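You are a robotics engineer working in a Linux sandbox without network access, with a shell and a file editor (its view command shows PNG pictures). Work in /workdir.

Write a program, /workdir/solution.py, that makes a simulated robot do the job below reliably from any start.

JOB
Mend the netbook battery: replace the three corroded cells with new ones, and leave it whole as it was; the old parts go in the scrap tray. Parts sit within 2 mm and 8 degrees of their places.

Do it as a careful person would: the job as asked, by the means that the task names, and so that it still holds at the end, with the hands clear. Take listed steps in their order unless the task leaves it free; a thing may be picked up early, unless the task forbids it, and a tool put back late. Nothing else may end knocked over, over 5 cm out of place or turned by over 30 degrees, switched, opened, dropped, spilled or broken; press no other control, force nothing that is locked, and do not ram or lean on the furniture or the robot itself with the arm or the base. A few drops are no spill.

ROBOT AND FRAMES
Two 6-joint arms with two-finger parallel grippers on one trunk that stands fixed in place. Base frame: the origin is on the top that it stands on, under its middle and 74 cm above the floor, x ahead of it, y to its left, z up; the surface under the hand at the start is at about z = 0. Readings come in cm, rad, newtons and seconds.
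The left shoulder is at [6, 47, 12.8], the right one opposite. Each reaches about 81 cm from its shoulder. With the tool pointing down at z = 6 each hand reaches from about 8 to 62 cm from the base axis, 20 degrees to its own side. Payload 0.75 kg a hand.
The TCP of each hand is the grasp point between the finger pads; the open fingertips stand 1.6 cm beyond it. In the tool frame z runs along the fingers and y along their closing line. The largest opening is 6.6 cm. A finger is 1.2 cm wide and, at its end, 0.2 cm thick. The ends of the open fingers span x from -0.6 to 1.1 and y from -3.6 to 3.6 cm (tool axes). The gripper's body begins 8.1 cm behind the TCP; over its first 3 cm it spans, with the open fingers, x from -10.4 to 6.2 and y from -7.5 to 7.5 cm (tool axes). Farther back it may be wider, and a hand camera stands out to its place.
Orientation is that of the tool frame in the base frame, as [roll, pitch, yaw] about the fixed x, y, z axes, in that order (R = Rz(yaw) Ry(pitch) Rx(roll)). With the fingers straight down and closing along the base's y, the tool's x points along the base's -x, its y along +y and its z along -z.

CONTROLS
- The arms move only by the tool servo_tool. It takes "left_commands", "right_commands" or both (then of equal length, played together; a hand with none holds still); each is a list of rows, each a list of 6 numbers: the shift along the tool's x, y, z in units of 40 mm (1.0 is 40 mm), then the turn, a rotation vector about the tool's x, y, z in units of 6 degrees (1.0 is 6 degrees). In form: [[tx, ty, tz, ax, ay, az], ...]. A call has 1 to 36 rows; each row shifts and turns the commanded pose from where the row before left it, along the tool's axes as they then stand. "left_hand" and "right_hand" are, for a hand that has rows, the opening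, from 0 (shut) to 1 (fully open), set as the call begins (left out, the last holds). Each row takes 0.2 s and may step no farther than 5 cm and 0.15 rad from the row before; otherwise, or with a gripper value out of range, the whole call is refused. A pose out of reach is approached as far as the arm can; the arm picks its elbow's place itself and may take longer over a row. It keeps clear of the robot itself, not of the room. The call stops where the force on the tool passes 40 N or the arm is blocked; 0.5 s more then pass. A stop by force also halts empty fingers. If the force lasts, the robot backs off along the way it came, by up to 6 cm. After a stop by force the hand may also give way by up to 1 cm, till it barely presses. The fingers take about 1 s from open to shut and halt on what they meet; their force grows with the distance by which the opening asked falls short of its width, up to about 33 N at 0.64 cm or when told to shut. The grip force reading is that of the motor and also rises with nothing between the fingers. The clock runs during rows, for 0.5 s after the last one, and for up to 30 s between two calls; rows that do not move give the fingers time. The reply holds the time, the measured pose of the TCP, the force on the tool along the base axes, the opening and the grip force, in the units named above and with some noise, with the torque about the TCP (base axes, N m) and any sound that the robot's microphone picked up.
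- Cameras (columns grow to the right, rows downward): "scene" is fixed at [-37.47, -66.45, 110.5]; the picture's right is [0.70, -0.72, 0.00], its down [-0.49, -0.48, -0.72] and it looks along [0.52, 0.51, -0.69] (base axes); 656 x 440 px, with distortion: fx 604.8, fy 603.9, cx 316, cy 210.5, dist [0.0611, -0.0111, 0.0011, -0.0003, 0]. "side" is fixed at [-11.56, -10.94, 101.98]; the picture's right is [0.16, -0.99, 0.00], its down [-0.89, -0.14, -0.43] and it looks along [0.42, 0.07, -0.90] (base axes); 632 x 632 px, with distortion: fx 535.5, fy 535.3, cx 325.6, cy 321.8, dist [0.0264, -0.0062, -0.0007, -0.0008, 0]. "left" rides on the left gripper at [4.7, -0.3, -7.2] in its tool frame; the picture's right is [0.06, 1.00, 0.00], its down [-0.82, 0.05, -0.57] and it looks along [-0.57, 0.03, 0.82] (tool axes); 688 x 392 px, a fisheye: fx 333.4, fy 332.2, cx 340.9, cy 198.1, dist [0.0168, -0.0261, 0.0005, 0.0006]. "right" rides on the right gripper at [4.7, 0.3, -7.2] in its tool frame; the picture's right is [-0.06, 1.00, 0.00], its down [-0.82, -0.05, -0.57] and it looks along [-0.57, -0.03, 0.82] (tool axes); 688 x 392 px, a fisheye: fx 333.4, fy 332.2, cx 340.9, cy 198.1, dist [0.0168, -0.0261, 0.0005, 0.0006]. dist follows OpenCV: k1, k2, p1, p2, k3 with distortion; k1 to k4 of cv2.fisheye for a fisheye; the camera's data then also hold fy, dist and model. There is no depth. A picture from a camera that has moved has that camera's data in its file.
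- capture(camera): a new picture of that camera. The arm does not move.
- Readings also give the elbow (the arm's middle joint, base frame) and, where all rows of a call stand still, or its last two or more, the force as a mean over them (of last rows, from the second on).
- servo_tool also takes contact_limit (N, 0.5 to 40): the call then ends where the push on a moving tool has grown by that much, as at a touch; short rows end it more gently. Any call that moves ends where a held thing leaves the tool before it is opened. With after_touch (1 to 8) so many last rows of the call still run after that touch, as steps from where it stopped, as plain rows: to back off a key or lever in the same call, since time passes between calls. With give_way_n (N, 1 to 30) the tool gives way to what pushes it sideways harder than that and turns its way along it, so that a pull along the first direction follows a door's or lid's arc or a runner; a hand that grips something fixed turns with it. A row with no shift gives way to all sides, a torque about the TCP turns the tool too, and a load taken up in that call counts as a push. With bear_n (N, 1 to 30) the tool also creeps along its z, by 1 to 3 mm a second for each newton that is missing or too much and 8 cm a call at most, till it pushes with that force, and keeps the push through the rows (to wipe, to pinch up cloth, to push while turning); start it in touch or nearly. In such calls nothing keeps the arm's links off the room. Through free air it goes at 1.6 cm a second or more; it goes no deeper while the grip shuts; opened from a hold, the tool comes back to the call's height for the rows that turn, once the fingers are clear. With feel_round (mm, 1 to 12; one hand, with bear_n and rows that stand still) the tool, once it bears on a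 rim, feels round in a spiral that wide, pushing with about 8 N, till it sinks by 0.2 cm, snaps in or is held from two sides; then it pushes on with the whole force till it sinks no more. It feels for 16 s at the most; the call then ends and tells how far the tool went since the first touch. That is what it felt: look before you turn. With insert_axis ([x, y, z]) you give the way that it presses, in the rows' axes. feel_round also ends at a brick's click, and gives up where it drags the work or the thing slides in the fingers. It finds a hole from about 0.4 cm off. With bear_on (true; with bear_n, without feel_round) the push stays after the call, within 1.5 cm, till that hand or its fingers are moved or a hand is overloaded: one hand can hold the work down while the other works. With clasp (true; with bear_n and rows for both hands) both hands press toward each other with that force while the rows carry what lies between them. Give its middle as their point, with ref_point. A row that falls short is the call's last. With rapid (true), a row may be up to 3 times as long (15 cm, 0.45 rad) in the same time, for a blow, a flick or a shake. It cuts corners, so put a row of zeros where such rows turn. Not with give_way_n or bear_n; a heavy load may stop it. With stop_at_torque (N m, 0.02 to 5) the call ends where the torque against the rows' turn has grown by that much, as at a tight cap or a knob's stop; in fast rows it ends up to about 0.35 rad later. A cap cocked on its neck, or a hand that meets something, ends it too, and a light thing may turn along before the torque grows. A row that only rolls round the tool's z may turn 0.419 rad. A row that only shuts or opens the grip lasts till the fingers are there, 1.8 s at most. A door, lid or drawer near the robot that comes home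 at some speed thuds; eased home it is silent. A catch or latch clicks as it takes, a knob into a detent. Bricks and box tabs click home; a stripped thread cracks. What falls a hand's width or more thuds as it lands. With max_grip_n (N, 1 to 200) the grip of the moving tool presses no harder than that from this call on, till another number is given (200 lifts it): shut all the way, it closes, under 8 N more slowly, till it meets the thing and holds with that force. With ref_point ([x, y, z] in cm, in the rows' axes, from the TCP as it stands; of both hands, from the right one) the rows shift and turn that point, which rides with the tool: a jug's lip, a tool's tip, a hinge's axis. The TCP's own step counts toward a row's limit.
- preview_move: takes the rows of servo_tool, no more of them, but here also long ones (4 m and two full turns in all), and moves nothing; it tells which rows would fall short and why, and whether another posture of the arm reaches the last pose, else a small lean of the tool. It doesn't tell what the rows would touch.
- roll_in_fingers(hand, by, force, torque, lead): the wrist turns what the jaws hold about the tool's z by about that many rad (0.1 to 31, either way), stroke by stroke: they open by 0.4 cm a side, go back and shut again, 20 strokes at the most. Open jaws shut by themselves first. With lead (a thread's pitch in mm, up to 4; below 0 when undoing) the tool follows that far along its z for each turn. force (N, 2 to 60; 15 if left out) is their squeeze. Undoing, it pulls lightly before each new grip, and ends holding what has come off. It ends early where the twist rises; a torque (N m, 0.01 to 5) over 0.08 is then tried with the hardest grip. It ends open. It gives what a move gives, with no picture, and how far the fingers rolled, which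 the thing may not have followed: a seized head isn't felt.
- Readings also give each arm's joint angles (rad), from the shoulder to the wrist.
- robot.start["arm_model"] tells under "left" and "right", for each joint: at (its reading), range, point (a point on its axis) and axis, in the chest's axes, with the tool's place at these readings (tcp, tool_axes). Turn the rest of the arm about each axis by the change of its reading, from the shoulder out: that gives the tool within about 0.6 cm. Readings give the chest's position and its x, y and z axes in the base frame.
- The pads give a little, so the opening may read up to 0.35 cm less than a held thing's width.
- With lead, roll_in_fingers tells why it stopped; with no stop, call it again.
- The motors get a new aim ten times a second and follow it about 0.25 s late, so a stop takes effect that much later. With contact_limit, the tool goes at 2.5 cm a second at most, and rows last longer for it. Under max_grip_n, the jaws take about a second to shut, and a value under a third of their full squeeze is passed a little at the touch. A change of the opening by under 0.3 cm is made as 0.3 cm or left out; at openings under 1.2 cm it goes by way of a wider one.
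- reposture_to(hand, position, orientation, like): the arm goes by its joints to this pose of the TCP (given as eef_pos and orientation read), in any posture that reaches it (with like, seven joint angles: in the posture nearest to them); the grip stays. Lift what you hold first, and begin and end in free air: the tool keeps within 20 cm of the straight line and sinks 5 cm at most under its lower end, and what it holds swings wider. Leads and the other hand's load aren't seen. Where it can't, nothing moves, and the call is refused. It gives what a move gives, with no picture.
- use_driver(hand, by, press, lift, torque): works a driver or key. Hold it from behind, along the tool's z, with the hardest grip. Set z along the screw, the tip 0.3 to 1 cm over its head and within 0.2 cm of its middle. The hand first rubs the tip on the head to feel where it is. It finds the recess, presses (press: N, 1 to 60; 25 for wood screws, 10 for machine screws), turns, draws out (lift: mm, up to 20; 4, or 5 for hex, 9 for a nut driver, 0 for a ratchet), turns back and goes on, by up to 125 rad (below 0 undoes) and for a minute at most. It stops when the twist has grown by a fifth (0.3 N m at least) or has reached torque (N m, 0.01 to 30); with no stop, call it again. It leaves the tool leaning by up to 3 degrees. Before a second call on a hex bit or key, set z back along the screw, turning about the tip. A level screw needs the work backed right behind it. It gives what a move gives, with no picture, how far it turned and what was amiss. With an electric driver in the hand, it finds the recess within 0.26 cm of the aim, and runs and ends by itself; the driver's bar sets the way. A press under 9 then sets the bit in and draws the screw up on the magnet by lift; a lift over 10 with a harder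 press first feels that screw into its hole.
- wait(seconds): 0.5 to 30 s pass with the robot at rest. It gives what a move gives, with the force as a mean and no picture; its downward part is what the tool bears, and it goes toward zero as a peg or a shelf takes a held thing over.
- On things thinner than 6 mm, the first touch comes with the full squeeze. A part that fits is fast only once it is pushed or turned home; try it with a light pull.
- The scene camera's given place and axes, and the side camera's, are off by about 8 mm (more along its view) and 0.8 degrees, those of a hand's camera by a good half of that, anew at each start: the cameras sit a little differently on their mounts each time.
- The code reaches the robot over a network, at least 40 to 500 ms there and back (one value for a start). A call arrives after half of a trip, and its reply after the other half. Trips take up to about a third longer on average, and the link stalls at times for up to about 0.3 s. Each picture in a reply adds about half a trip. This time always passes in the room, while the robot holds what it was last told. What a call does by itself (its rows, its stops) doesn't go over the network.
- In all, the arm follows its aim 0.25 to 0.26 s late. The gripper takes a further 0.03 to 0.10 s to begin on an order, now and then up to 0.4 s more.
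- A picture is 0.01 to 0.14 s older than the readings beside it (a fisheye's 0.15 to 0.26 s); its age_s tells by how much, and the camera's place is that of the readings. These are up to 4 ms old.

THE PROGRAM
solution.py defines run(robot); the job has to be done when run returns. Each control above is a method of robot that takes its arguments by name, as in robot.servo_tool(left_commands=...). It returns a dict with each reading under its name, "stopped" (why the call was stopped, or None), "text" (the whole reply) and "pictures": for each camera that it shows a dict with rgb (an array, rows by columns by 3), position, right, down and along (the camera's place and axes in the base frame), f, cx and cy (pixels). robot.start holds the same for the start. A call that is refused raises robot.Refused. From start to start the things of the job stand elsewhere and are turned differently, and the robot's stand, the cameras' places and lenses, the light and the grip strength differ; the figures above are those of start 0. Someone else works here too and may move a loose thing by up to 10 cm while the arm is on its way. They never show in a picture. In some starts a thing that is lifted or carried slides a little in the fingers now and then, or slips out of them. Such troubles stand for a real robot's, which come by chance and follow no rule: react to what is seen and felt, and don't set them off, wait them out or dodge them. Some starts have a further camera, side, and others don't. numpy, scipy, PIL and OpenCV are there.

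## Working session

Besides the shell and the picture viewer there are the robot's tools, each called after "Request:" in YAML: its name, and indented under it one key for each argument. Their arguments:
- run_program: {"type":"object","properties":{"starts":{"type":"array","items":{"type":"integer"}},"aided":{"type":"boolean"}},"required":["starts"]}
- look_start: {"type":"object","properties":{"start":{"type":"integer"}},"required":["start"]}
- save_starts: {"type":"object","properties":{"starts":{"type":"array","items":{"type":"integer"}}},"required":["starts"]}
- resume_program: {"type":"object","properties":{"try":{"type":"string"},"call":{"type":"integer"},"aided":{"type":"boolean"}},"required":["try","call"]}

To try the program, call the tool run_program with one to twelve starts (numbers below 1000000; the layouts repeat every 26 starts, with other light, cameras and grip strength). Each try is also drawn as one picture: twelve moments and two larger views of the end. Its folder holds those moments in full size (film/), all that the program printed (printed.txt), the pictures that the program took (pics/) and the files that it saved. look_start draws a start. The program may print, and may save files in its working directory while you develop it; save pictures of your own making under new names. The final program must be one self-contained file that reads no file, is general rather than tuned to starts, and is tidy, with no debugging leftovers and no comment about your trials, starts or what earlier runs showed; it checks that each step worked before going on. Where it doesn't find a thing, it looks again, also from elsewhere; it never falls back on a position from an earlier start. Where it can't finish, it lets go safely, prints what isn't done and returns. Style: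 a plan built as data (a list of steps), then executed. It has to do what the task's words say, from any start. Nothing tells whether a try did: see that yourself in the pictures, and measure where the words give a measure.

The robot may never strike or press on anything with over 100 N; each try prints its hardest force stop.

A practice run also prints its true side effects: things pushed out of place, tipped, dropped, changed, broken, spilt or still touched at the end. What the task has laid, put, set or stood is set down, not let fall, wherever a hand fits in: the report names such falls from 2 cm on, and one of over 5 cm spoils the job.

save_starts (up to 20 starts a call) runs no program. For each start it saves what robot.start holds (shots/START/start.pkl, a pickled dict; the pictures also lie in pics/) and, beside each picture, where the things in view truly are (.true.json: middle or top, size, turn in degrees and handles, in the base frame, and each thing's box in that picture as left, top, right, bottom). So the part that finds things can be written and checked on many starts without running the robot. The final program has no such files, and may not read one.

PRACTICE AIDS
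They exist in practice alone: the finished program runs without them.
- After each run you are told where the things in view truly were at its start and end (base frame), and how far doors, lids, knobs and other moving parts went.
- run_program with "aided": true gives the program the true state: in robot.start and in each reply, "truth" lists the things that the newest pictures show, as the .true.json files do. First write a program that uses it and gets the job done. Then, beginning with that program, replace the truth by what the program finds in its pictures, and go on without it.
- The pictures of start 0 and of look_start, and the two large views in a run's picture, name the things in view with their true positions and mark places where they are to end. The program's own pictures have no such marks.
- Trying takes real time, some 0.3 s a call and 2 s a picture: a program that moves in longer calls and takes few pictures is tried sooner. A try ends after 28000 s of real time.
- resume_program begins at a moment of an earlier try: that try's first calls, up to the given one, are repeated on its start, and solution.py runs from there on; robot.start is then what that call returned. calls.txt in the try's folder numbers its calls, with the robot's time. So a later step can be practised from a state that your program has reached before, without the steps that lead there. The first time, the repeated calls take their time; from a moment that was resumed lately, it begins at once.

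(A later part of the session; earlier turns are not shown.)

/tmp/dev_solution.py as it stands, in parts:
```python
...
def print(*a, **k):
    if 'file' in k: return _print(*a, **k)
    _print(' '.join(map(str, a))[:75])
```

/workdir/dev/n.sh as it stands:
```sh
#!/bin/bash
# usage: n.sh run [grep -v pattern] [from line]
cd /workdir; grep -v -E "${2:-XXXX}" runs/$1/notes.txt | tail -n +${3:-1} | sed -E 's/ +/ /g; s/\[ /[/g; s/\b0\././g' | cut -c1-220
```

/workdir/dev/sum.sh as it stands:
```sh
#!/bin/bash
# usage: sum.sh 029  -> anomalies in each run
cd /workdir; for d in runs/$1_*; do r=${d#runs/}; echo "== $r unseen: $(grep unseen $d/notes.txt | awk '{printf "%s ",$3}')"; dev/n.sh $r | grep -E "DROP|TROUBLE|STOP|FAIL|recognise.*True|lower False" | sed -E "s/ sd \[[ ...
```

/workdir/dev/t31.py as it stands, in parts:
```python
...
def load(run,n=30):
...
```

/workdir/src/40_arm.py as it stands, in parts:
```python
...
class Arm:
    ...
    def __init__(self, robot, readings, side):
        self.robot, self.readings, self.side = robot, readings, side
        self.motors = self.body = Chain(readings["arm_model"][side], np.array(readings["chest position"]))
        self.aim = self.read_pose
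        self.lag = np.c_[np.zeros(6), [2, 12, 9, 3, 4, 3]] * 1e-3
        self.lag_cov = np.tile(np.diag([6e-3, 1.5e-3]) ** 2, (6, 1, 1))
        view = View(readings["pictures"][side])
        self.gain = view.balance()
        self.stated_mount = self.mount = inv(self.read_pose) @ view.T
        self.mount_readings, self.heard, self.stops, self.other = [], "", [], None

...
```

View /workdir/view/a.png

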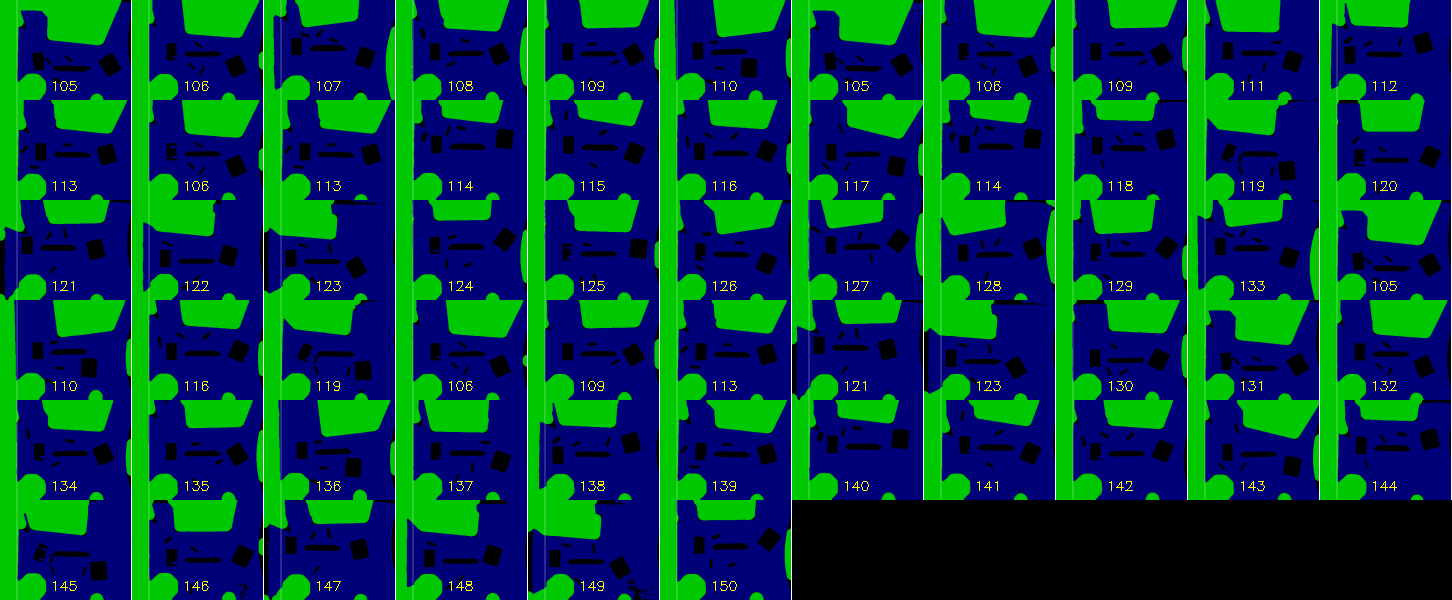

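Request:
run_program:
  starts: [139,142,148,151,152,153,154,155,156,157,158,159]

```text
start 139: the program ran to its end; ended at 504 s after 343 calls; force stops 0; side effects: none; picture: runs/035_start139/film.png
truly, at the start (base frame, cm): green cell middle [37.9, 21.8, 0.9], turned 91.0 degrees; green cell middle [34.0, 53.6, 0.9], turned -45.0 degrees; green cell middle [21.2, 45.8, 0.9], turned -92.0 degrees; battery lid middle [30.6, 18.0, 2.2], turned -90.0 degrees; scrap tray top [31.3, -7.5, 0.4], turned -73.0 degrees; cell rest middle [32.6, 41.5, 0.7], turned -90.0 degrees; battery case middle [30.6, 18.0, 1.4], turned -90.0 degrees
truly, at the end (base frame, cm): green cell middle [30.5, 10.8, 1.2], turned -89.0 degrees; green cell middle [30.4, 24.6, 1.2], turned -89.0 degrees; green cell middle [30.5, 17.8, 1.2], turned -89.0 degrees; battery lid middle [30.5, 17.8, 2.2], turned -89.0 degrees; corroded cell middle [31.5, -7.8, 1.3], turned -73.0 degrees; corroded cell middle [27.6, -8.1, 1.3], turned -83.0 degrees; corroded cell middle [34.9, -6.6, 1.3], turned -73.0 degrees; scrap tray top [31.3, -7.5, 0.4], turned -73.0 degrees; cell rest middle [32.6, 41.5, 0.7], turned -90.0 degrees; battery case middle [30.5, 17.8, 1.4], turned -89.0 degrees; scrap tray middle [31.3, -7.5, 1.2], turned -73.0 degrees; battery leaflet middle [58.2, 9.2, 13.3], turned -95.0 degrees
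The battery is mended.

start 142: the program ran to its end; ended at 492 s after 345 calls; force stops 1, the hardest at 40 N; side effects: none; picture: runs/035_start142/film.png
truly, at the start (base frame, cm): green cell middle [44.4, 34.6, 0.9], turned -117.0 degrees; green cell middle [43.5, 15.3, 0.9], turned 133.0 degrees; green cell middle [39.5, 49.8, 0.9], turned -175.0 degrees; battery lid middle [30.6, 18.0, 2.2], turned -90.0 degrees; scrap tray top [32.2, -8.3, 0.4], turned -115.0 degrees; scrap tray middle [32.2, -8.3, 1.2], turned -115.0 degrees; battery case middle [30.6, 18.0, 1.4], turned -90.0 degrees; cell rest middle [32.6, 41.5, 0.7], turned -90.0 degrees; battery leaflet middle [60.0, 11.1, 13.3], turned -95.0 degrees
truly, at the end (base frame, cm): green cell middle [30.4, 17.7, 1.2], turned -91.0 degrees; green cell middle [30.4, 10.8, 1.2], turned -91.0 degrees; green cell middle [30.6, 24.6, 1.2], turned -91.0 degrees; battery lid middle [30.5, 17.6, 2.2], turned -91.0 degrees; corroded cell middle [31.6, -8.3, 1.3], turned -116.0 degrees; corroded cell middle [35.7, -10.1, 1.3], turned -115.0 degrees; corroded cell middle [28.8, -6.2, 1.3], turned -115.0 degrees; scrap tray top [32.2, -8.3, 0.4], turned -115.0 degrees; cell rest middle [32.6, 41.5, 0.7], turned -90.0 degrees; battery case middle [30.5, 17.6, 1.4], turned -91.0 degrees; scrap tray middle [32.2, -8.3, 1.2], turned -115.0 degrees; battery leaflet middle [60.0, 11.1, 13.3], turned -95.0 degrees
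The battery is mended.

start 148: the program ran to its end; ended at 557 s after 366 calls; force stops 0; side effects: none; picture: runs/035_start148/film.png
truly, at the start (base frame, cm): green cell middle [6.7, 31.2, 0.9], turned 105.0 degrees; green cell middle [38.4, 44.6, 0.9], turned -111.0 degrees; green cell middle [13.0, 22.8, 0.9], turned 131.0 degrees; battery lid middle [25.6, 23.0, 2.2], turned -90.0 degrees; scrap tray top [29.6, -0.5, 0.4], turned -106.0 degrees; scrap tray middle [29.6, -0.5, 1.2], turned -106.0 degrees; cell rest middle [27.6, 46.5, 0.7], turned -90.0 degrees; battery leaflet middle [55.4, 30.6, 13.3], turned -95.0 degrees; battery case middle [25.6, 23.0, 1.4], turned -90.0 degrees
truly, at the end (base frame, cm): green cell middle [25.5, 22.2, 1.2], turned -90.0 degrees; green cell middle [25.6, 29.1, 1.2], turned -90.0 degrees; green cell middle [25.5, 15.3, 1.2], turned -90.0 degrees; battery lid middle [25.5, 22.2, 2.2], turned -90.0 degrees; corroded cell middle [29.8, -0.1, 1.3], turned 75.0 degrees; corroded cell middle [32.7, -1.6, 1.3], turned -106.0 degrees; corroded cell middle [26.7, 0.4, 1.3], turned 74.0 degrees; scrap tray top [29.7, -0.5, 0.4], turned -106.0 degrees; battery case middle [25.5, 22.2, 1.4], turned -90.0 degrees; cell rest middle [27.6, 46.5, 0.7], turned -90.0 degrees; battery leaflet middle [55.4, 30.6, 13.3], turned -95.0 degrees; scrap tray middle [29.7, -0.5, 1.2], turned -106.0 degrees
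put the lid on: the lid slipped out of the fingers
The battery is mended.

start 151: the program ran to its end; ended at 515 s after 361 calls; force stops 0; side effects: none; picture: runs/035_start151/film.png
truly, at the start (base frame, cm): green cell middle [10.8, 31.2, 0.9], turned 0.0 degrees; green cell middle [12.9, 20.6, 0.9], turned -161.0 degrees; green cell middle [37.7, 26.2, 0.9], turned 78.0 degrees; battery lid middle [30.6, 18.0, 2.2], turned -90.0 degrees; scrap tray top [33.9, -11.3, 0.4], turned -96.0 degrees; scrap tray middle [33.9, -11.3, 1.2], turned -96.0 degrees; battery case middle [30.6, 18.0, 1.4], turned -90.0 degrees; battery leaflet middle [57.0, 14.4, 13.3], turned -92.0 degrees; cell rest middle [32.6, 41.5, 0.7], turned -90.0 degrees
truly, at the end (base frame, cm): green cell middle [30.7, 24.3, 1.2], turned -89.0 degrees; green cell middle [31.0, 17.4, 1.2], turned -89.0 degrees; green cell middle [31.1, 10.5, 1.2], turned -89.0 degrees; battery lid middle [30.9, 17.4, 2.2], turned -89.0 degrees; corroded cell middle [39.3, -11.5, 1.3], turned -95.0 degrees; corroded cell middle [33.4, -13.6, 1.3], turned -6.0 degrees; corroded cell middle [33.6, -9.6, 1.3], turned 176.0 degrees; scrap tray top [34.0, -11.5, 0.4], turned -96.0 degrees; cell rest middle [32.6, 41.5, 0.7], turned -90.0 degrees; battery case middle [30.9, 17.4, 1.4], turned -89.0 degrees; scrap tray middle [34.0, -11.5, 1.2], turned -96.0 degrees; battery leaflet middle [57.0, 14.4, 13.3], turned -92.0 degrees
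put corroded cell 1 in the scrap tray: the corroded cell slipped out of the
The battery is mended.

start 152: the program ran to its end; ended at 755 s after 517 calls; force stops 12, the hardest at 43 N; side effects: none; picture: runs/035_start152/film.png
truly, at the start (base frame, cm): green cell middle [45.6, 36.5, 0.9], turned -81.0 degrees; green cell middle [20.6, 41.4, 0.9], turned -119.0 degrees; green cell middle [39.6, 12.2, 0.9], turned -90.0 degrees; battery lid middle [30.6, 18.0, 2.2], turned -90.0 degrees; scrap tray top [24.6, -7.5, 0.4], turned -114.0 degrees; cell rest middle [32.6, 41.5, 0.7], turned -90.0 degrees; battery case middle [30.6, 18.0, 1.4], turned -90.0 degrees; battery leaflet middle [58.0, 9.4, 13.3], turned -81.0 degrees
truly, at the end (base frame, cm): green cell middle [30.7, 17.5, 1.2], turned -89.0 degrees; green cell middle [30.6, 24.4, 1.2], turned -89.0 degrees; green cell middle [30.8, 10.7, 1.2], turned -89.0 degrees; battery lid middle [30.7, 17.5, 2.3], turned -89.0 degrees; corroded cell middle [24.5, -7.3, 1.3], turned -123.0 degrees; corroded cell middle [27.3, -8.9, 1.3], turned -113.0 degrees; corroded cell middle [22.1, -6.7, 1.3], turned -114.0 degrees; scrap tray top [24.8, -7.6, 0.4], turned -113.0 degrees; cell rest middle [32.6, 41.5, 0.7], turned -90.0 degrees; battery case middle [30.7, 17.5, 1.4], turned -89.0 degrees; scrap tray middle [24.8, -7.6, 1.2], turned -113.0 degrees; battery leaflet middle [58.0, 9.4, 13.3], turned -81.0 degrees
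press the lid till it clicks: the lid does not click
press the lid till it clicks: the lid does not click
press the lid till it clicks: the lid does not click
press the lid till it clicks: the lid does not click
Not done: press the lid till it clicks; look the work over; take the hands

start 153: the program ran to its end; ended at 496 s after 346 calls; force stops 0; side effects: none; picture: runs/035_start153/film.png
truly, at the start (base frame, cm): green cell middle [48.9, 52.4, 0.9], turned -119.0 degrees; green cell middle [43.7, 19.2, 0.9], turned 159.0 degrees; green cell middle [27.6, 11.2, 0.9], turned 9.0 degrees; battery lid middle [35.6, 18.0, 2.2], turned -90.0 degrees; scrap tray top [39.2, -8.7, 0.4], turned -129.0 degrees; scrap tray middle [39.2, -8.7, 1.2], turned -129.0 degrees; battery case middle [35.6, 18.0, 1.4], turned -90.0 degrees; cell rest middle [37.6, 41.5, 0.7], turned -90.0 degrees; battery leaflet middle [61.8, 23.7, 13.3], turned -83.0 degrees
truly, at the end (base frame, cm): green cell middle [35.5, 24.4, 1.2], turned -90.0 degrees; green cell middle [35.5, 17.5, 1.2], turned -90.0 degrees; green cell middle [35.6, 10.6, 1.2], turned -90.0 degrees; battery lid middle [35.6, 17.5, 2.2], turned -90.0 degrees; corroded cell middle [42.0, -12.9, 1.3], turned -129.0 degrees; corroded cell middle [39.6, -9.1, 1.3], turned -129.0 degrees; corroded cell middle [36.6, -6.8, 1.3], turned -125.0 degrees; scrap tray top [38.8, -8.3, 0.4], turned -129.0 degrees; battery case middle [35.6, 17.5, 1.4], turned -90.0 degrees; cell rest middle [37.6, 41.5, 0.7], turned -90.0 degrees; scrap tray middle [38.8, -8.3, 1.2], turned -129.0 degrees; battery leaflet middle [61.8, 23.7, 13.3], turned -83.0 degrees
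The battery is mended.

start 154: the program ran to its end; ended at 562 s after 382 calls; force stops 1, the hardest at 40 N; side effects: none; picture: runs/035_start154/film.png
truly, at the start (base frame, cm): green cell middle [38.3, 26.4, 0.9], turned -163.0 degrees; green cell middle [15.1, 23.7, 0.9], turned -20.0 degrees; green cell middle [39.9, 15.3, 0.9], turned 143.0 degrees; battery lid middle [30.6, 18.0, 2.2], turned -90.0 degrees; scrap tray top [34.4, -10.7, 0.4], turned -67.0 degrees; cell rest middle [32.6, 41.5, 0.7], turned -90.0 degrees; battery leaflet middle [58.1, 30.8, 13.3], turned -81.0 degrees; battery case middle [30.6, 18.0, 1.4], turned -90.0 degrees; scrap tray middle [34.4, -10.7, 1.2], turned -67.0 degrees
truly, at the end (base frame, cm): green cell middle [30.4, 17.3, 1.2], turned -89.0 degrees; green cell middle [30.3, 24.2, 1.2], turned -89.0 degrees; green cell middle [30.5, 10.4, 1.2], turned -89.0 degrees; battery lid middle [30.4, 17.3, 2.2], turned -89.0 degrees; corroded cell middle [31.1, -12.7, 1.3], turned -56.0 degrees; corroded cell middle [36.4, -13.0, 1.3], turned -127.0 degrees; corroded cell middle [34.0, -8.8, 1.3], turned -158.0 degrees; scrap tray top [34.5, -10.8, 0.4], turned -67.0 degrees; cell rest middle [32.6, 41.5, 0.7], turned -90.0 degrees; battery case middle [30.4, 17.3, 1.4], turned -89.0 degrees; scrap tray middle [34.5, -10.8, 1.2], turned -67.0 degrees; battery leaflet middle [58.1, 30.8, 13.3], turned -81.0 degrees
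The battery is mended.

start 155: the program ran to its end; ended at 663 s after 424 calls; force stops 0; side effects: none; picture: runs/035_start155/film.png
truly, at the start (base frame, cm): green cell middle [14.2, 33.2, 0.9], turned 59.0 degrees; green cell middle [39.3, 19.0, 0.9], turned -114.0 degrees; green cell middle [39.4, 31.6, 0.9], turned 1.0 degrees; battery lid middle [30.6, 18.0, 2.2], turned -90.0 degrees; scrap tray top [35.4, -11.0, 0.4], turned -130.0 degrees; scrap tray middle [35.4, -11.0, 1.2], turned -130.0 degrees; battery case middle [30.6, 18.0, 1.4], turned -90.0 degrees; cell rest middle [32.6, 41.5, 0.7], turned -90.0 degrees; battery leaflet middle [56.5, 21.1, 13.3], turned -87.0 degrees
truly, at the end (base frame, cm): green cell middle [30.8, 24.3, 1.1], turned -89.0 degrees; green cell middle [31.0, 10.6, 1.2], turned -89.0 degrees; green cell middle [30.9, 17.5, 1.2], turned -89.0 degrees; battery lid middle [30.9, 17.5, 2.2], turned -89.0 degrees; corroded cell middle [39.9, -13.8, 1.3], turned -129.0 degrees; corroded cell middle [34.4, -10.1, 1.3], turned -129.0 degrees; corroded cell middle [32.6, -8.5, 1.3], turned -129.0 degrees; scrap tray top [35.5, -10.8, 0.4], turned -129.0 degrees; cell rest middle [32.6, 41.5, 0.7], turned -90.0 degrees; battery case middle [30.9, 17.5, 1.4], turned -89.0 degrees; scrap tray middle [35.5, -10.8, 1.2], turned -129.0 degrees; battery leaflet middle [56.5, 21.1, 13.3], turned -87.0 degrees
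put corroded cell 3 in the scrap tray: the corroded cell slipped out of the
put corroded cell 3 in the scrap tray: the corroded cell is not where it wa
lay new cell 2 in, red end to plus: the new cell is not where it was
lay new cell 2 in, red end to plus: the new cell slipped out of the fingers
The battery is mended.

start 156: the program ran to its end; ended at 473 s after 348 calls; force stops 0; side effects: none; picture: runs/035_start156/film.png
truly, at the start (base frame, cm): green cell middle [36.2, 26.8, 0.9], turned 53.0 degrees; green cell middle [17.1, 20.0, 0.9], turned -59.0 degrees; green cell middle [17.7, 31.1, 0.9], turned -153.0 degrees; battery lid middle [25.6, 18.0, 2.2], turned -90.0 degrees; scrap tray top [25.5, -5.8, 0.4], turned -118.0 degrees; cell rest middle [27.6, 41.5, 0.7], turned -90.0 degrees; battery case middle [25.6, 18.0, 1.4], turned -90.0 degrees; battery leaflet middle [56.0, 8.8, 13.3], turned -94.0 degrees
truly, at the end (base frame, cm): green cell middle [26.2, 17.4, 1.2], turned -89.0 degrees; green cell middle [26.3, 10.6, 1.2], turned -89.0 degrees; green cell middle [26.0, 24.4, 1.2], turned -89.0 degrees; battery lid middle [26.1, 17.4, 2.2], turned -89.0 degrees; corroded cell middle [25.8, -6.0, 1.3], turned -118.0 degrees; corroded cell middle [28.7, -7.7, 1.3], turned -119.0 degrees; corroded cell middle [23.5, -4.9, 1.3], turned -116.0 degrees; scrap tray top [25.5, -5.8, 0.4], turned -118.0 degrees; cell rest middle [27.6, 41.5, 0.7], turned -90.0 degrees; battery case middle [26.1, 17.4, 1.4], turned -89.0 degrees; scrap tray middle [25.5, -5.8, 1.2], turned -118.0 degrees; battery leaflet middle [56.0, 8.8, 13.3], turned -94.0 degrees
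The battery is mended.

start 157: the program ran to its end; ended at 1228 s after 644 calls; force stops 12, the hardest at 43 N; side effects: none; picture: runs/035_start157/film.png
truly, at the start (base frame, cm): green cell middle [25.7, 35.4, 0.9], turned -139.0 degrees; green cell middle [27.4, 20.0, 0.9], turned 59.0 degrees; green cell middle [11.5, 28.5, 0.9], turned 61.0 degrees; battery lid middle [20.6, 18.0, 2.2], turned -90.0 degrees; scrap tray top [23.5, -10.0, 0.4], turned -59.0 degrees; scrap tray middle [23.5, -10.0, 1.2], turned -59.0 degrees; battery leaflet middle [49.1, 15.0, 13.3], turned -95.0 degrees; battery case middle [20.6, 18.0, 1.4], turned -90.0 degrees; cell rest middle [25.4, 43.0, 0.7], turned -82.0 degrees
truly, at the end (base frame, cm): green cell middle [20.9, 23.9, 1.2], turned -88.0 degrees; green cell middle [21.4, 10.0, 1.2], turned -88.0 degrees; green cell middle [21.1, 16.9, 1.2], turned -88.0 degrees; battery lid middle [21.1, 16.9, 2.3], turned -88.0 degrees; corroded cell middle [23.0, -9.8, 1.3], turned -69.0 degrees; corroded cell middle [26.6, -8.4, 1.3], turned -59.0 degrees; corroded cell middle [21.1, -11.7, 1.3], turned -59.0 degrees; scrap tray top [23.5, -10.1, 0.4], turned -59.0 degrees; cell rest middle [25.4, 43.0, 0.7], turned -82.0 degrees; battery case middle [21.1, 16.9, 1.4], turned -88.0 degrees; battery leaflet middle [49.1, 15.0, 13.3], turned -95.0 degrees; scrap tray middle [23.5, -10.1, 1.2], turned -59.0 degrees
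put the lid on: the case is not to be found
put the lid on: a pose is out of reach
put the lid on: the case is not to be found
press the lid till it clicks: the lid does not click
press the lid till it clicks: the lid does not click
press the lid till it clicks: the lid does not click
press the lid till it clicks: the lid does not click
Not done: press the lid till it clicks; look the work over; take the hands

start 158: the program ran to its end; ended at 574 s after 348 calls; force stops 0; side effects: none; picture: runs/035_start158/film.png
truly, at the start (base frame, cm): green cell middle [37.5, 20.9, 0.9], turned -126.0 degrees; green cell middle [18.3, 18.5, 0.9], turned -30.0 degrees; green cell middle [22.1, 26.7, 0.9], turned 52.0 degrees; battery lid middle [30.6, 18.0, 2.2], turned -90.0 degrees; scrap tray top [21.7, -6.1, 0.4], turned -67.0 degrees; cell rest middle [32.6, 41.5, 0.7], turned -90.0 degrees; battery case middle [30.6, 18.0, 1.4], turned -90.0 degrees
truly, at the end (base frame, cm): green cell middle [31.1, 10.6, 1.2], turned -88.0 degrees; green cell middle [30.8, 24.3, 1.2], turned -89.0 degrees; green cell middle [30.9, 17.5, 1.1], turned -89.0 degrees; battery lid middle [30.9, 17.5, 2.2], turned -89.0 degrees; corroded cell middle [22.9, -6.0, 1.3], turned -67.0 degrees; corroded cell middle [25.7, -5.0, 1.3], turned -67.0 degrees; corroded cell middle [18.9, -7.5, 1.3], turned -67.0 degrees; scrap tray top [21.7, -6.4, 0.4], turned -68.0 degrees; cell rest middle [32.6, 41.5, 0.7], turned -90.0 degrees; battery case middle [30.9, 17.5, 1.4], turned -89.0 degrees; scrap tray middle [21.7, -6.4, 1.2], turned -68.0 degrees; battery leaflet middle [53.7, 9.4, 13.3], turned -95.0 degrees
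The battery is mended.

start 159: the program ran to its end; ended at 486 s after 362 calls; force stops 0; side effects: none; picture: runs/035_start159/film.png
truly, at the start (base frame, cm): green cell middle [46.9, 29.2, 0.9], turned -38.0 degrees; green cell middle [41.7, 18.3, 0.9], turned 72.0 degrees; green cell middle [45.9, 39.7, 0.9], turned -109.0 degrees; battery lid middle [35.6, 23.0, 2.2], turned -90.0 degrees; scrap tray top [28.4, -4.4, 0.4], turned -110.0 degrees; cell rest middle [37.6, 46.5, 0.7], turned -90.0 degrees; battery case middle [35.6, 23.0, 1.4], turned -90.0 degrees; battery leaflet middle [63.6, 22.0, 13.3], turned -83.0 degrees
truly, at the end (base frame, cm): green cell middle [35.6, 22.6, 1.2], turned -89.0 degrees; green cell middle [35.6, 15.8, 1.1], turned -89.0 degrees; green cell middle [35.5, 29.6, 1.2], turned -89.0 degrees; battery lid middle [35.5, 22.7, 2.2], turned -89.0 degrees; corroded cell middle [28.4, -4.5, 1.3], turned -110.0 degrees; corroded cell middle [31.9, -5.7, 1.3], turned -109.0 degrees; corroded cell middle [25.3, -3.4, 1.3], turned -110.0 degrees; scrap tray top [28.5, -4.5, 0.4], turned -110.0 degrees; battery case middle [35.5, 22.7, 1.4], turned -89.0 degrees; cell rest middle [37.6, 46.5, 0.7], turned -90.0 degrees; scrap tray middle [28.5, -4.5, 1.2], turned -110.0 degrees; battery leaflet middle [63.6, 22.0, 13.3], turned -83.0 degrees
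lay new cell 3 in, red end to plus: the new cell is not where it was
The battery is mended.
```

```bash
cd /workdir; dev/sum.sh 035 130 | grep -v "STOP left stopped in row . (left" | head -90
```

```text
== 035_start139 unseen: -0.12 -0.18 -0.23 -0.17 
[176] refit new cell FAIL (37.78 20.68 .87 y89.5) sh .00 iv .88 n 4
[178] recognise new cell True (42.40 18.21 .86 y158.6)
== 035_start142 unseen: 0.02 -0.04 -0.01 -0.01 
[55] STOP left stopped in row 2 (right hand): the force on the tool passed its limit at 40 N (the readings are from after the stop
[109] lower False (29.49 -6.59 1.26 y-114.6) [.2 .14 .84 2.55]
[111] refit scrap tray FAIL (32.67 -8.04 -.04 y65.4) sh .11 iv .43 n 61
== 035_start148 unseen: -0.10 -0.05 -0.17 -0.17 
[313] TROUBLE the lid slipped out of the fingers ['put_lid_on:1657', 'take:1280', 'rise:1131', 'go:1085', 'check_hold:1062']
[317] recognise lid True (32.71 21.83 -.01 y-89.9)
== 035_start151 unseen: 0.00 0.03 0.02 0.06 0.09 
[99] TROUBLE the corroded cell slipped out of the fingers ['scrap:1567', 'take:1280', 'rise:1131', 'go:1085', 'check_hold:1062']
[105] recognise corroded cell True (31.21 11.15 .93 y-87.9)
[124] lower False (32.09 -9.72 1.16 y-105.2) [.02 .21 .68 2.63]
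== 035_start152 unseen: -0.08 -0.17 -0.21 
[381] TROUBLE the lid does not click ['press_lid:1675']
[429] TROUBLE the lid does not click ['press_lid:1675']
[472] TROUBLE the lid does not click ['press_lid:1675']
[515] TROUBLE the lid does not click ['press_lid:1675']
== 035_start153 unseen: 0.07 -0.12 0.15 0.14 
[286] lower False (35.72 18.43 2.12 y-88.8) [.03 .17 .6 1.29]
== 035_start154 unseen: 0.03 -0.04 -0.10 -0.07 
[56] STOP left stopped in row 2 (right hand): the force on the tool passed its limit at 40 N (the readings are from after the stop
[308] lower False (29.75 17.89 2.14 y-87.1) [.18 .26 .61 .59]
== 035_start155 unseen: 0.02 0.06 0.07 0.22 0.22 
[158] TROUBLE the corroded cell slipped out of the fingers ['scrap:1567', 'take:1280', 'rise:1131', 'go:1085', 'check_hold:1062']
[164] recognise corroded cell True (30.37 25.31 .14 y-87.1 p-6.5)
[169] refit corroded cell FAIL (30.30 25.09 .67 y-88.3) sh .44 iv 1.00 n 64
[169] TROUBLE the corroded cell is not where it was ['scrap:1567', 'take:1278', 'close_on:1245']
[239] refit new cell FAIL (38.90 31.56 .91 y1.5) sh .00 iv 1.00 n 0
[239] TROUBLE the new cell is not where it was ['fit_cell:1628', 'take:1278', 'close_on:1245']
[246] refit new cell FAIL (38.90 31.56 .91 y1.5) sh .00 iv 1.00 n 0
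[249] recognise new cell True (35.56 24.55 .86 y104.4)
[261] TROUBLE the new cell slipped out of the fingers ['fit_cell:1628', 'take:1280', 'rise:1131', 'go:1085', 'check_hold:1062']
[265] recognise new cell True (35.91 24.45 .88 y103.8)
[361] lower False (30.43 17.58 2.13 y-88.9) [.23 .25 .67 .48]
== 035_start156 unseen: 0.05 0.05 -0.05 -0.05 
== 035_start157 unseen: 0.02 0.06 -0.02 
[338] refit case FAIL (21.28 16.50 .03 y-89.4) sh .94 iv .14 n 27
[359] TROUBLE the case is not to be found ['put_lid_on:1658', 'seat:1339', 'watch:1232', 'find:1220']
[371] refit lid FAIL (10.17 -5.11 -.05 y-109.7) sh .05 iv .85 n 109
[375] recognise lid True (7.24 -10.58 -.05 y-109.4)
[375] TROUBLE a pose is out of reach ['put_lid_on:1657', 'take:1275', 'watch:1229', 'travel:1120', 'go:1084', 'move:665', 'path:56
[389] refit case FAIL (21.25 16.52 .04 y-89.4) sh .94 iv .14 n 28
[409] TROUBLE the case is not to be found ['put_lid_on:1658', 'seat:1339', 'watch:1232', 'find:1220']
[498] TROUBLE the lid does not click ['press_lid:1675']
[546] TROUBLE the lid does not click ['press_lid:1675']
[594] TROUBLE the lid does not click ['press_lid:1675']
[642] TROUBLE the lid does not click ['press_lid:1675']
== 035_start158 unseen: 0.01 -0.07 -0.02 0.03 
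== 035_start159 unseen: -0.11 -0.19 -0.30 -0.28 
[238] refit new cell FAIL (44.67 40.38 .77 y-107.9) sh .03 iv .98 n 4
[238] TROUBLE the new cell is not where it was ['fit_cell:1628', 'take:1278', 'close_on:1245']
[243] refit new cell FAIL (44.67 40.38 .77 y-107.9) sh .00 iv 1.00 n 5
[245] recognise new cell True (45.84 45.53 .86 y-108.0)
[300] lower False (34.47 23.28 2.14 y-88.4) [.04 .11 .46 3.98]
```

```bash
cd /workdir; grep -A200 "STEP lay new cell 1" runs/035_start152/notes.txt | grep -E "STEP|seated|lower|sink|push|hold lid|lineup|grip" | head -60 | sed -E 's/ sd \[[^]]*\]//' | cut -c1-140
```

```text
[169] STEP lay new cell 1 in, red end to plus t 264
[179]    grip (0,) 1.69
[193]    lineup [ 0.01  0.02 -0.21 -0.33  0.1  -0.06]
[194]    sink dz -0.15 [ 0.06  0.04  0.46 -0.86  0.01 -0.08] [-4.8  6.6  0.8]
[196]   lower True (30.52 10.45 1.20 y-89.2 p0.0) [ 0.02  0.08 -0.    1.23]
[197]    grip (2.05,) 2.09
[200]   seated [ 0.09  0.06 -0.13  3.07] sh 1.00 iv 1.00 n 104
[200] STEP lay new cell 2 in, red end to plus t 308
[211]    grip (0,) 1.69
[231]    lineup [-0.2   0.25 -0.53  1.17  0.85 -0.32]
[232]    sink dz -0.18 [-0.09  0.    0.48  0.03 -0.01  0.08] [-2.6  2.3  2.2]
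[234]   lower True (30.42 17.25 1.24 y-89.5 p0.0) [0.06 0.1  0.05 0.05]
[235]    grip (2.05,) 2.09
[238]   seated [ 0.04  0.03 -0.18  1.03] sh 1.00 iv 1.00 n 104
[238] STEP lay new cell 3 in, red end to plus t 364
[249]    grip (0,) 1.69
[269]    lineup [-0.23  0.11 -0.85  0.3   0.63  0.23]
[270]    sink dz -0.04 [ 0.04 -0.07  0.35 -0.85 -1.18  0.12] [-3.1  1.9  2.4]
[272]   lower True (30.45 24.00 1.26 y-89.5 p0.0) [0.08 0.06 0.06 0.73]
[273]    grip (2.05,) 2.09
[276]   seated [ 0.08  0.02 -0.1   1.59] sh 1.00 iv 1.00 n 104
[276] STEP put the board back t 419
[288]    grip (0,) 1.3
[307]    lineup [-0.03  0.12 -0.42  0.76  0.5   0.06]
[308]    sink dz 0.18 [0.   0.02 0.11 0.28 0.13 0.11] [-2.   1.7  1.9]
[310]   lower True (30.48 17.16 2.15 y-89.6 p0.0) [0.06 0.02 0.18 0.22]
[311]    grip (1.96,) 1.98
[314]   seated [0.04 0.03 0.13 0.14] sh 0.77 iv 0.87 n 153
[314] STEP put the lid on t 473
[324]    grip (0,) 3.49
[326]   hold lid w 3.49 sh 1.00 iv 0.69 n 189 d [-0.03  0.   -0.04  0.04  0.4  -0.13]
[328]   hold lid w 3.49 sh 0.83 iv 0.69 n 163 d [ 0.    0.01  0.    0.16 -0.   -0.02]
[332]   hold lid w 3.49 sh 1.00 iv 0.69 n 189 d [-0.   -0.01 -0.   -0.06 -0.01  0.04]
[337]    lineup [-0.05  0.03 -0.21  0.01  0.5   0.09]
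[338]    sink dz 0.05 [ 0.01 -0.03  0.24 -0.18  0.29  0.08] [-2.8  2.9  4. ]
[340]   hold lid w 3.49 sh 1.00 iv 0.69 n 188 d [-0.    0.    0.01  0.03  0.19  0.  ]
[340]   lower True (30.43 17.24 0.91 y-89.6 p0.0) [0.03 0.   0.08 0.19]
[341]    grip (4.15,) 4.18
[342] STEP press the lid till it clicks t 512
[348]    push l -4.0 tip [30.37 17.42  3.59] [ 2.3 -2.9 10.9]  True
[349]    push l -4.0 tip [30.37 17.42  3.59] [-0.9  1.7 15. ]  True
[350]    push l -4.0 tip [30.37 17.41  3.58] [ 2.1 -2.  20.1]  True
[351]    push l -4.0 tip [30.37 17.41  3.58] [ 0.5 -0.4 24.8]  True
[352]    push l -4.0 tip [30.38 17.41  3.58] [ 3.8 -4.4 31.1]  True
[353]    push l -4.0 tip [30.38 17.41  3.57] [ 0.  -0.6 33.6]  True
[354]    push l -4.0 tip [30.38 17.41  3.57] [ 2.1 -1.6 36.5]  True
[355]    push l -4.0 tip [30.4  17.39  3.6 ] [-0.2  0.   0.7]  False
[361]    push l -4.0 tip [30.49 10.36  3.55] [-2.8  4.   8.9]  True
[362]    push l -4.0 tip [30.49 10.36  3.54] [ 0.9 -2.1 13.4]  True
[363]    push l -4.0 tip [30.49 10.36  3.54] [-2.2  4.2 17.8]  True
[364]    push l -4.0 tip [30.49 10.36  3.53] [ 3.1 -5.2 25.2]  True
[365]    push l -4.0 tip [30.49 10.35  3.53] [ 1.7 -3.6 29.3]  True
[366]    push l -4.0 tip [30.5  10.35  3.53] [ 4.7 -8.5 34.4]  True
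[367]    push l -4.0 tip [30.5  10.35  3.55] [-2.5  2.2  0. ]  False
[373]    push l -4.0 tip [30.37 24.28  3.59] [ 0.5 -0.5 18.8]  True
[374]    push l -4.0 tip [30.36 24.28  3.59] [-2.8  3.  17.4]  True
[375]    push l -4.0 tip [30.35 24.27  3.59] [ 0.6 -0.3 23.7]  True
[376]    push l -4.0 tip [30.35 24.26  3.58] [ 2.4 -3.1 26. ]  True
[377]    push l -4.0 tip [30.34 24.26  3.58] [ 0.6  0.7 27.5]  True
[378]    push l -4.0 tip [30.34 24.26  3.57] [-0.5  1.8 32.8]  True
```

```bash
cd /workdir; for d in runs/02[5-9]_* runs/03[0-35]_*; do awk -v n=${d#runs/*_start} '/STEP take the lid/{t=1} t&&/push l 3.5/&&!pop{gsub(/[][]/," ");pulls++; pp=pc; pc=$11; if(/pop/)pop=1} /STEP press the lid/{k++} k&&/push l/{gsub(/[][]/," ");c++; prev=cur; cur=$11; pz=z; z=$8; if(/snap|click/){s=1;exit}} END{if(k)printf "%s pull %d %.0f | press n%d %s %.0f>%.0f dz %.2f\n", n,pulls,-pp,c,s?"ok":"NO",prev,cur,pz-z}' $d/notes.txt; done | sort -t'>' -k1.1 | awk '{print}' | sort -k9 -n | column -c 200
```

```text
bash: column: command not found
```

```bash
cd /workdir; for d in runs/02[5-9]_* runs/03[0-35]_*; do awk -v n=${d#runs/*_start} '/STEP take the lid/{t=1} t&&/push l 3.5/&&!pop{gsub(/[][]/," ");pulls++; pp=pc; pc=$11; if(/pop/)pop=1} /STEP press the lid/{k++} k&&/push l/{gsub(/[][]/," ");c++; prev=cur; cur=$11; pz=z; z=$8; if(/snap|click/){s=1;exit}} END{if(k)printf "%.0f>%.0f s%s L%d pull%d n%d %s dz%.2f\n",prev,cur, n,n%26,pulls,c,s?"ok":"NO",pz-z}' $d/notes.txt; done | sort -n | paste - - - 
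```

```text
8>13 s124 L20 pull5 n3 ok dz0.13	10>14 s155 L25 pull5 n2 ok dz0.09	12>19 s113 L9 pull5 n4 ok dz0.13
13>15 s106 L2 pull5 n3 ok dz0.12	13>16 s125 L21 pull6 n3 ok dz0.10	13>16 s129 L25 pull5 n4 ok dz0.13
13>18 s128 L24 pull5 n3 ok dz0.11	14>14 s118 L14 pull5 n2 ok dz0.09	14>16 s127 L23 pull5 n3 ok dz0.08
14>16 s134 L4 pull4 n3 ok dz0.11	14>17 s136 L6 pull5 n3 ok dz0.09	15>14 s143 L13 pull6 n3 ok dz0.09
15>20 s158 L2 pull5 n5 ok dz0.11	16>16 s106 L2 pull5 n4 ok dz0.11	16>18 s144 L14 pull6 n3 ok dz0.10
16>20 s117 L13 pull4 n4 ok dz0.09	16>20 s146 L16 pull5 n4 ok dz0.10	18>19 s110 L6 pull6 n5 ok dz0.08
18>20 s114 L10 pull5 n4 ok dz0.08	18>21 s116 L12 pull6 n5 ok dz0.09	18>22 s111 L7 pull5 n5 ok dz0.10
18>22 s131 L1 pull6 n4 ok dz0.05	18>25 s116 L12 pull6 n5 ok dz0.08	19>23 s123 L19 pull5 n5 ok dz0.06
20>18 s126 L22 pull6 n5 ok dz0.10	20>23 s137 L7 pull6 n5 ok dz0.09	20>23 s153 L23 pull6 n5 ok dz0.12
20>23 s159 L3 pull6 n5 ok dz0.09	20>25 s115 L11 pull6 n4 ok dz0.10	20>25 s138 L8 pull6 n5 ok dz0.07
21>22 s140 L10 pull5 n5 ok dz0.09	21>22 s148 L18 pull6 n6 ok dz0.10	21>24 s110 L6 pull5 n6 ok dz0.12
21>24 s145 L15 pull6 n5 ok dz0.08	21>26 s149 L19 pull6 n5 ok dz0.05	21>27 s119 L15 pull5 n6 ok dz0.09
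22>23 s120 L16 pull7 n6 ok dz0.10	22>24 s130 L0 pull6 n5 ok dz0.08	23>26 s148 L18 pull7 n5 ok dz0.09
23>27 s135 L5 pull8 n5 ok dz0.12	23>30 s105 L1 pull8 n6 ok dz0.12	24>25 s121 L17 pull6 n6 ok dz0.10
24>26 s150 L20 pull7 n5 ok dz0.08	24>27 s139 L9 pull6 n5 ok dz0.09	24>28 s122 L18 pull7 n7 ok dz0.09
24>28 s147 L17 pull5 n5 ok dz0.09	24>29 s151 L21 pull7 n7 ok dz0.06	25>26 s112 L8 pull6 n6 ok dz0.09
25>26 s133 L3 pull8 n6 ok dz0.09	26>27 s108 L4 pull7 n6 ok dz0.11	26>30 s156 L0 pull7 n6 ok dz0.10
26>31 s105 L1 pull7 n6 ok dz0.10	26>32 s142 L12 pull6 n7 ok dz0.06	28>30 s154 L24 pull5 n8 ok dz0.07
28>31 s109 L5 pull7 n7 ok dz0.11	29>32 s132 L2 pull7 n8 ok dz0.10	30>3 s152 L22 pull5 n98 NO dz-0.03
30>33 s141 L11 pull7 n7 ok dz0.12	35>4 s157 L1 pull6 n108 NO dz-0.02	
```

```bash
cd /workdir; for d in runs/03[35]_*; do echo "${d#runs/*_start} $(awk '/STEP put the board back/{k=1} /STEP put the lid on/{k=2} k==1&&/seated/{s=$0} k==2&&/lower True/{l=$0} END{sub(/ sd.*/,"",s); sub(/.*p-?0.0\)/,"",l); print s, "| lid", l}' $d/notes.txt)"; done; grep -n "seated" runs/035_start157/notes.txt | cut -c1-90
```

```text
139  | lid 
140 [311]   seated [0.01 0.04 0.08 0.19] sh 0.79 iv 0.89 n 156 | lid  [0.02 0.08 0.19 0.5 ]
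141 [320]   seated [0.01 0.03 0.02 0.19] sh 0.77 iv 0.88 n 156 | lid  [0.02 0.   0.09 0.1 ]
142  | lid 
143 [293]   seated [0.03 0.04 0.14 0.02] sh 0.79 iv 0.86 n 151 | lid  [0.04 0.01 0.18 0.92]
144 [274]   seated [0.01 0.03 0.06 0.23] sh 0.79 iv 0.87 n 153 | lid  [0.12 0.13 0.27 0.33]
145 [304]   seated [0.07 0.04 0.06 0.08] sh 0.77 iv 0.88 n 151 | lid  [0.01 0.07 0.18 0.47]
146 [314]   seated [0.07 0.05 0.05 0.13] sh 0.77 iv 0.86 n 151 | lid  [0.01 0.02 0.1  0.2 ]
147 [360]   seated [0.02 0.02 0.09 0.33] sh 0.79 iv 0.88 n 160 | lid  [0.08 0.07 0.1  0.08]
148 [324]   seated [0.01 0.02 0.13 0.19] sh 0.77 iv 0.90 n 158 | lid  [0.04 0.02 0.15 0.19]
149 [312]   seated [0.06 0.02 0.1  0.12] sh 0.79 iv 0.89 n 151 | lid  [0.04 0.02 0.04 0.11]
150 [287]   seated [0.   0.05 0.11 0.14] sh 0.77 iv 0.88 n 154 | lid  [0.07 0.06 0.13 0.3 ]
139 [296]   seated [0.04 0.05 0.   0.34] sh 0.79 iv 0.86 n 151 | lid  [0.07 0.02 0.06 0.21]
142 [301]   seated [0.01 0.04 0.05 0.04] sh 0.77 iv 0.88 n 151 | lid  [0.07 0.04 0.12 0.09]
148 [303]   seated [0.05 0.05 0.11 0.11] sh 0.77 iv 0.90 n 150 | lid  [0.02 0.06 0.17 0.4 ]
151 [318]   seated [0.01 0.02 0.06 0.29] sh 0.79 iv 0.87 n 157 | lid  [0.04 0.04 0.11 0.16]
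152 [314]   seated [0.04 0.03 0.13 0.14] sh 0.77 iv 0.87 n 153 | lid  [0.03 0.   0.08 0.19]
153 [302]   seated [0.01 0.04 0.06 0.08] sh 0.77 iv 0.89 n 155 | lid  [0.15 0.09 0.15 0.69]
154 [331]   seated [0.01 0.03 0.05 0.11] sh 0.77 iv 0.88 n 153 | lid  [0.06 0.03 0.22 0.71]
155 [384]   seated [0.04 0.02 0.09 0.08] sh 0.77 iv 0.89 n 159 | lid  [0.11 0.05 0.19 0.51]
156 [299]   seated [0.04 0.03 0.06 0.08] sh 0.79 iv 0.88 n 153 | lid  [0.05 0.09 0.16 0.42]
157 [323]   seated [0.01 0.04 0.03 0.21] sh 0.77 iv 0.89 n 159 | lid  [0.08 0.1  0.1  0.19]
158 [299]   seated [0.06 0.04 0.07 0.25] sh 0.77 iv 0.89 n 160 | lid  [0.01 0.08 0.2  0.5 ]
159 [315]   seated [0.01 0.04 0.12 0.07] sh 0.77 iv 0.88 n 155 | lid  [0.07 0.07 0.1  0.07]
119:[221]   seated [ 0.03  0.04 -0.17  2.63] sh 1.00 iv 1.00 n 104 sd [0.02 0.01 0.09]
140:[258]   seated [ 0.07  0.04 -0.24  2.14] sh 1.00 iv 1.00 n 104 sd [0.02 0.01 0.08]
161:[293]   seated [ 0.28  0.04 -0.39  1.45] sh 1.00 iv 1.00 n 104 sd [0.02 0.01 0.08]
182:[323]   seated [0.01 0.04 0.03 0.21] sh 0.77 iv 0.89 n 159 sd [0.01 0.01 0.05]
```

```bash
cd /workdir; cat > dev/pics.py <<'E'
"""pics.py run:call,... [scale] [crop] [cols]"""
import sys,pickle,cv2,numpy as np
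def get(run,calls):
    out={}
    with open(f'/workdir/runs/{run}/log.pkl','rb') as f:
        for i in range(max(calls)+1):
            n,kw,r=pickle.load(f)
            if i in calls: out[i]=cv2.imdecode(list(r['pictures'].values())[0]['rgb'],1)[...,::-1]
    return [out[c] for c in calls]
s=float(sys.argv[2]) if len(sys.argv)>2 else 1
ims=[]
for part in sys.argv[1].split('+'):
    run,calls=part.split(':'); calls=[int(c) for c in calls.split(',')]
    for c,im in zip(calls,get(run,calls)):
        im=cv2.resize(im,(688,392))
        if len(sys.argv)>3: x0,y0,x1,y1=map(int,sys.argv[3].split(',')); im=im[y0:y1,x0:x1]
        im=cv2.resize(im,None,fx=s,fy=s,interpolation=cv2.INTER_CUBIC).copy(); cv2.putText(im,f'{run[-3:]}:{c}',(3,12),0,0.45,(0,255,255),1); ims.append(im)
cols=int(sys.argv[4]) if len(sys.argv)>4 else len(ims); ims+=[ims[0]*0]*(-len(ims)%cols)
cv2.imwrite('/workdir/view/a.png',np.vstack([np.hstack(ims[i:i+cols]) for i in range(0,len(ims),cols)]))
E
grep -E "STEP (lift the board|read the pole|put the board)" -A3 runs/035_start152/notes.txt | cut -c1-60; python3 dev/pics.py 035_start152:72,164,166,168,200,238,276,278,314,344 1.5 290,0,400,330 10
```

```text
[67] STEP lift the board out t 121
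[69]   refit case OK (30.42 17.40 -0.01 y-89.9 p0.0) sh 0.99
[71]   refit case OK (30.45 17.39 0.04 y-89.9 p0.0) sh 0.91 
[73]    settle l z 3.57 [-0.05  0.08 -0.02 -0.  ]
--
[163] STEP read the pole marks t 257
[165]   refit case OK (30.45 17.31 0.07 y-89.3 p0.0) sh 0.78
[167]   refit case OK (30.48 17.29 0.08 y-89.3 p0.0) sh 1.00
[169]   refit case OK (30.51 17.30 0.08 y-89.3 p0.0) sh 1.00
--
[276] STEP put the board back t 419
[278]   refit case OK (30.44 17.17 0.02 y-89.6 p0.0) sh 1.00
[280]   refit board OK (16.91 17.19 0.05 y-89.8 p0.0) sh 0.8
[283]    settle l z 1.48 [ 0.11 -0.08  0.12  0.13]Traceback (most recent call last):
  File "/workdir/dev/pics.py", line 14, in <module>
    for c,im in zip(calls,get(run,calls)):
                          ~~~^^^^^^^^^^^
  File "/workdir/dev/pics.py", line 8, in get
    if i in calls: out[i]=cv2.imdecode(list(r['pictures'].values())[0]['rgb'],1)[...,::-1]
                                       ~~~~~~~~~~~~~~~~~~~~~~~~~~~~^^^
IndexError: list index out of range
```

View /workdir/view/a.png

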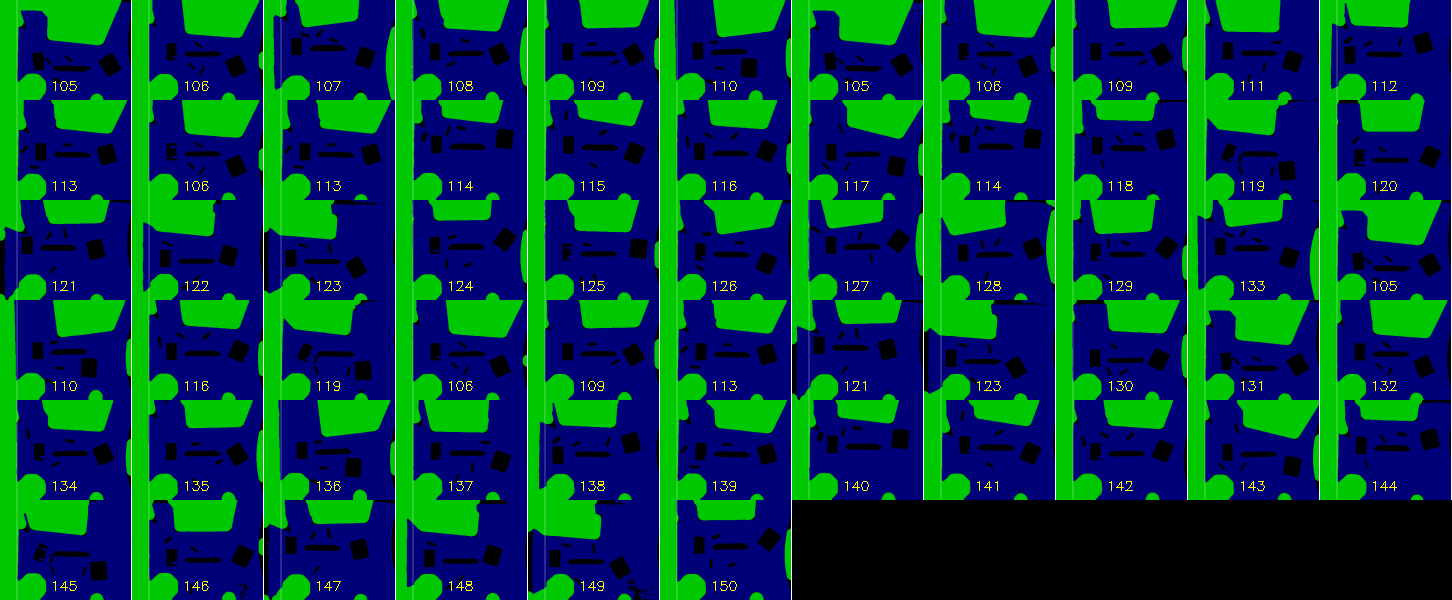

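```bash
cd /workdir; python3 dev/pics.py 035_start152:69,165,167,169,200,238,276,278,314,316,344 1.25 290,0,400,330 11
```

```text
(no output)
```

View /workdir/view/a.png

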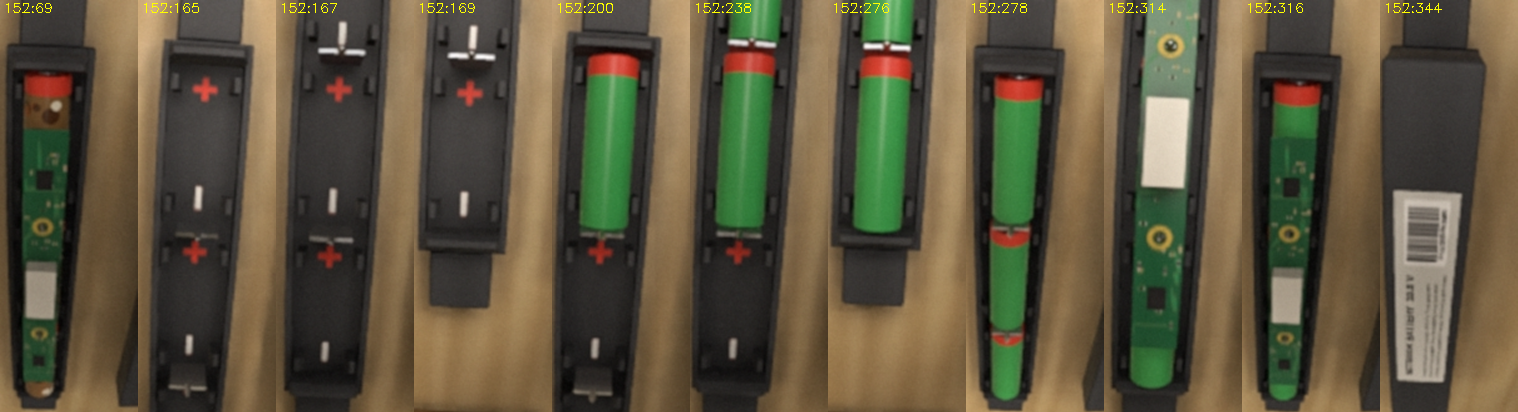

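```bash
cd /workdir; cat > solution.py <<'E'
def run(robot):
    def show(r):
        print(r["stopped"] and r["stopped"][:90], r["left_contact_force"], r["left_eef_pos"], [l for l in r["text"].splitlines() if "heard" in l or "hardest" in l or "bear" in l])
        return "snap" in r["text"]
    show(robot.servo_tool(left_commands=[[0] * 6] * 2))
    for n in (20, 25, 30):
        if show(robot.servo_tool(left_commands=[[0] * 6] * 15, bear_n=n)): return
    if show(robot.servo_tool(left_commands=[[0, 0, 0, 0, 0, 0.5], [0, 0, 0, 0, 0, -0.5]] * 6, bear_n=30)): return
    for step in (0.15, 0.25, 0.4):
        if show(robot.servo_tool(left_commands=[[0, 0, step, 0, 0, 0]] * 20)): return
E
```

```text
(no output)
```

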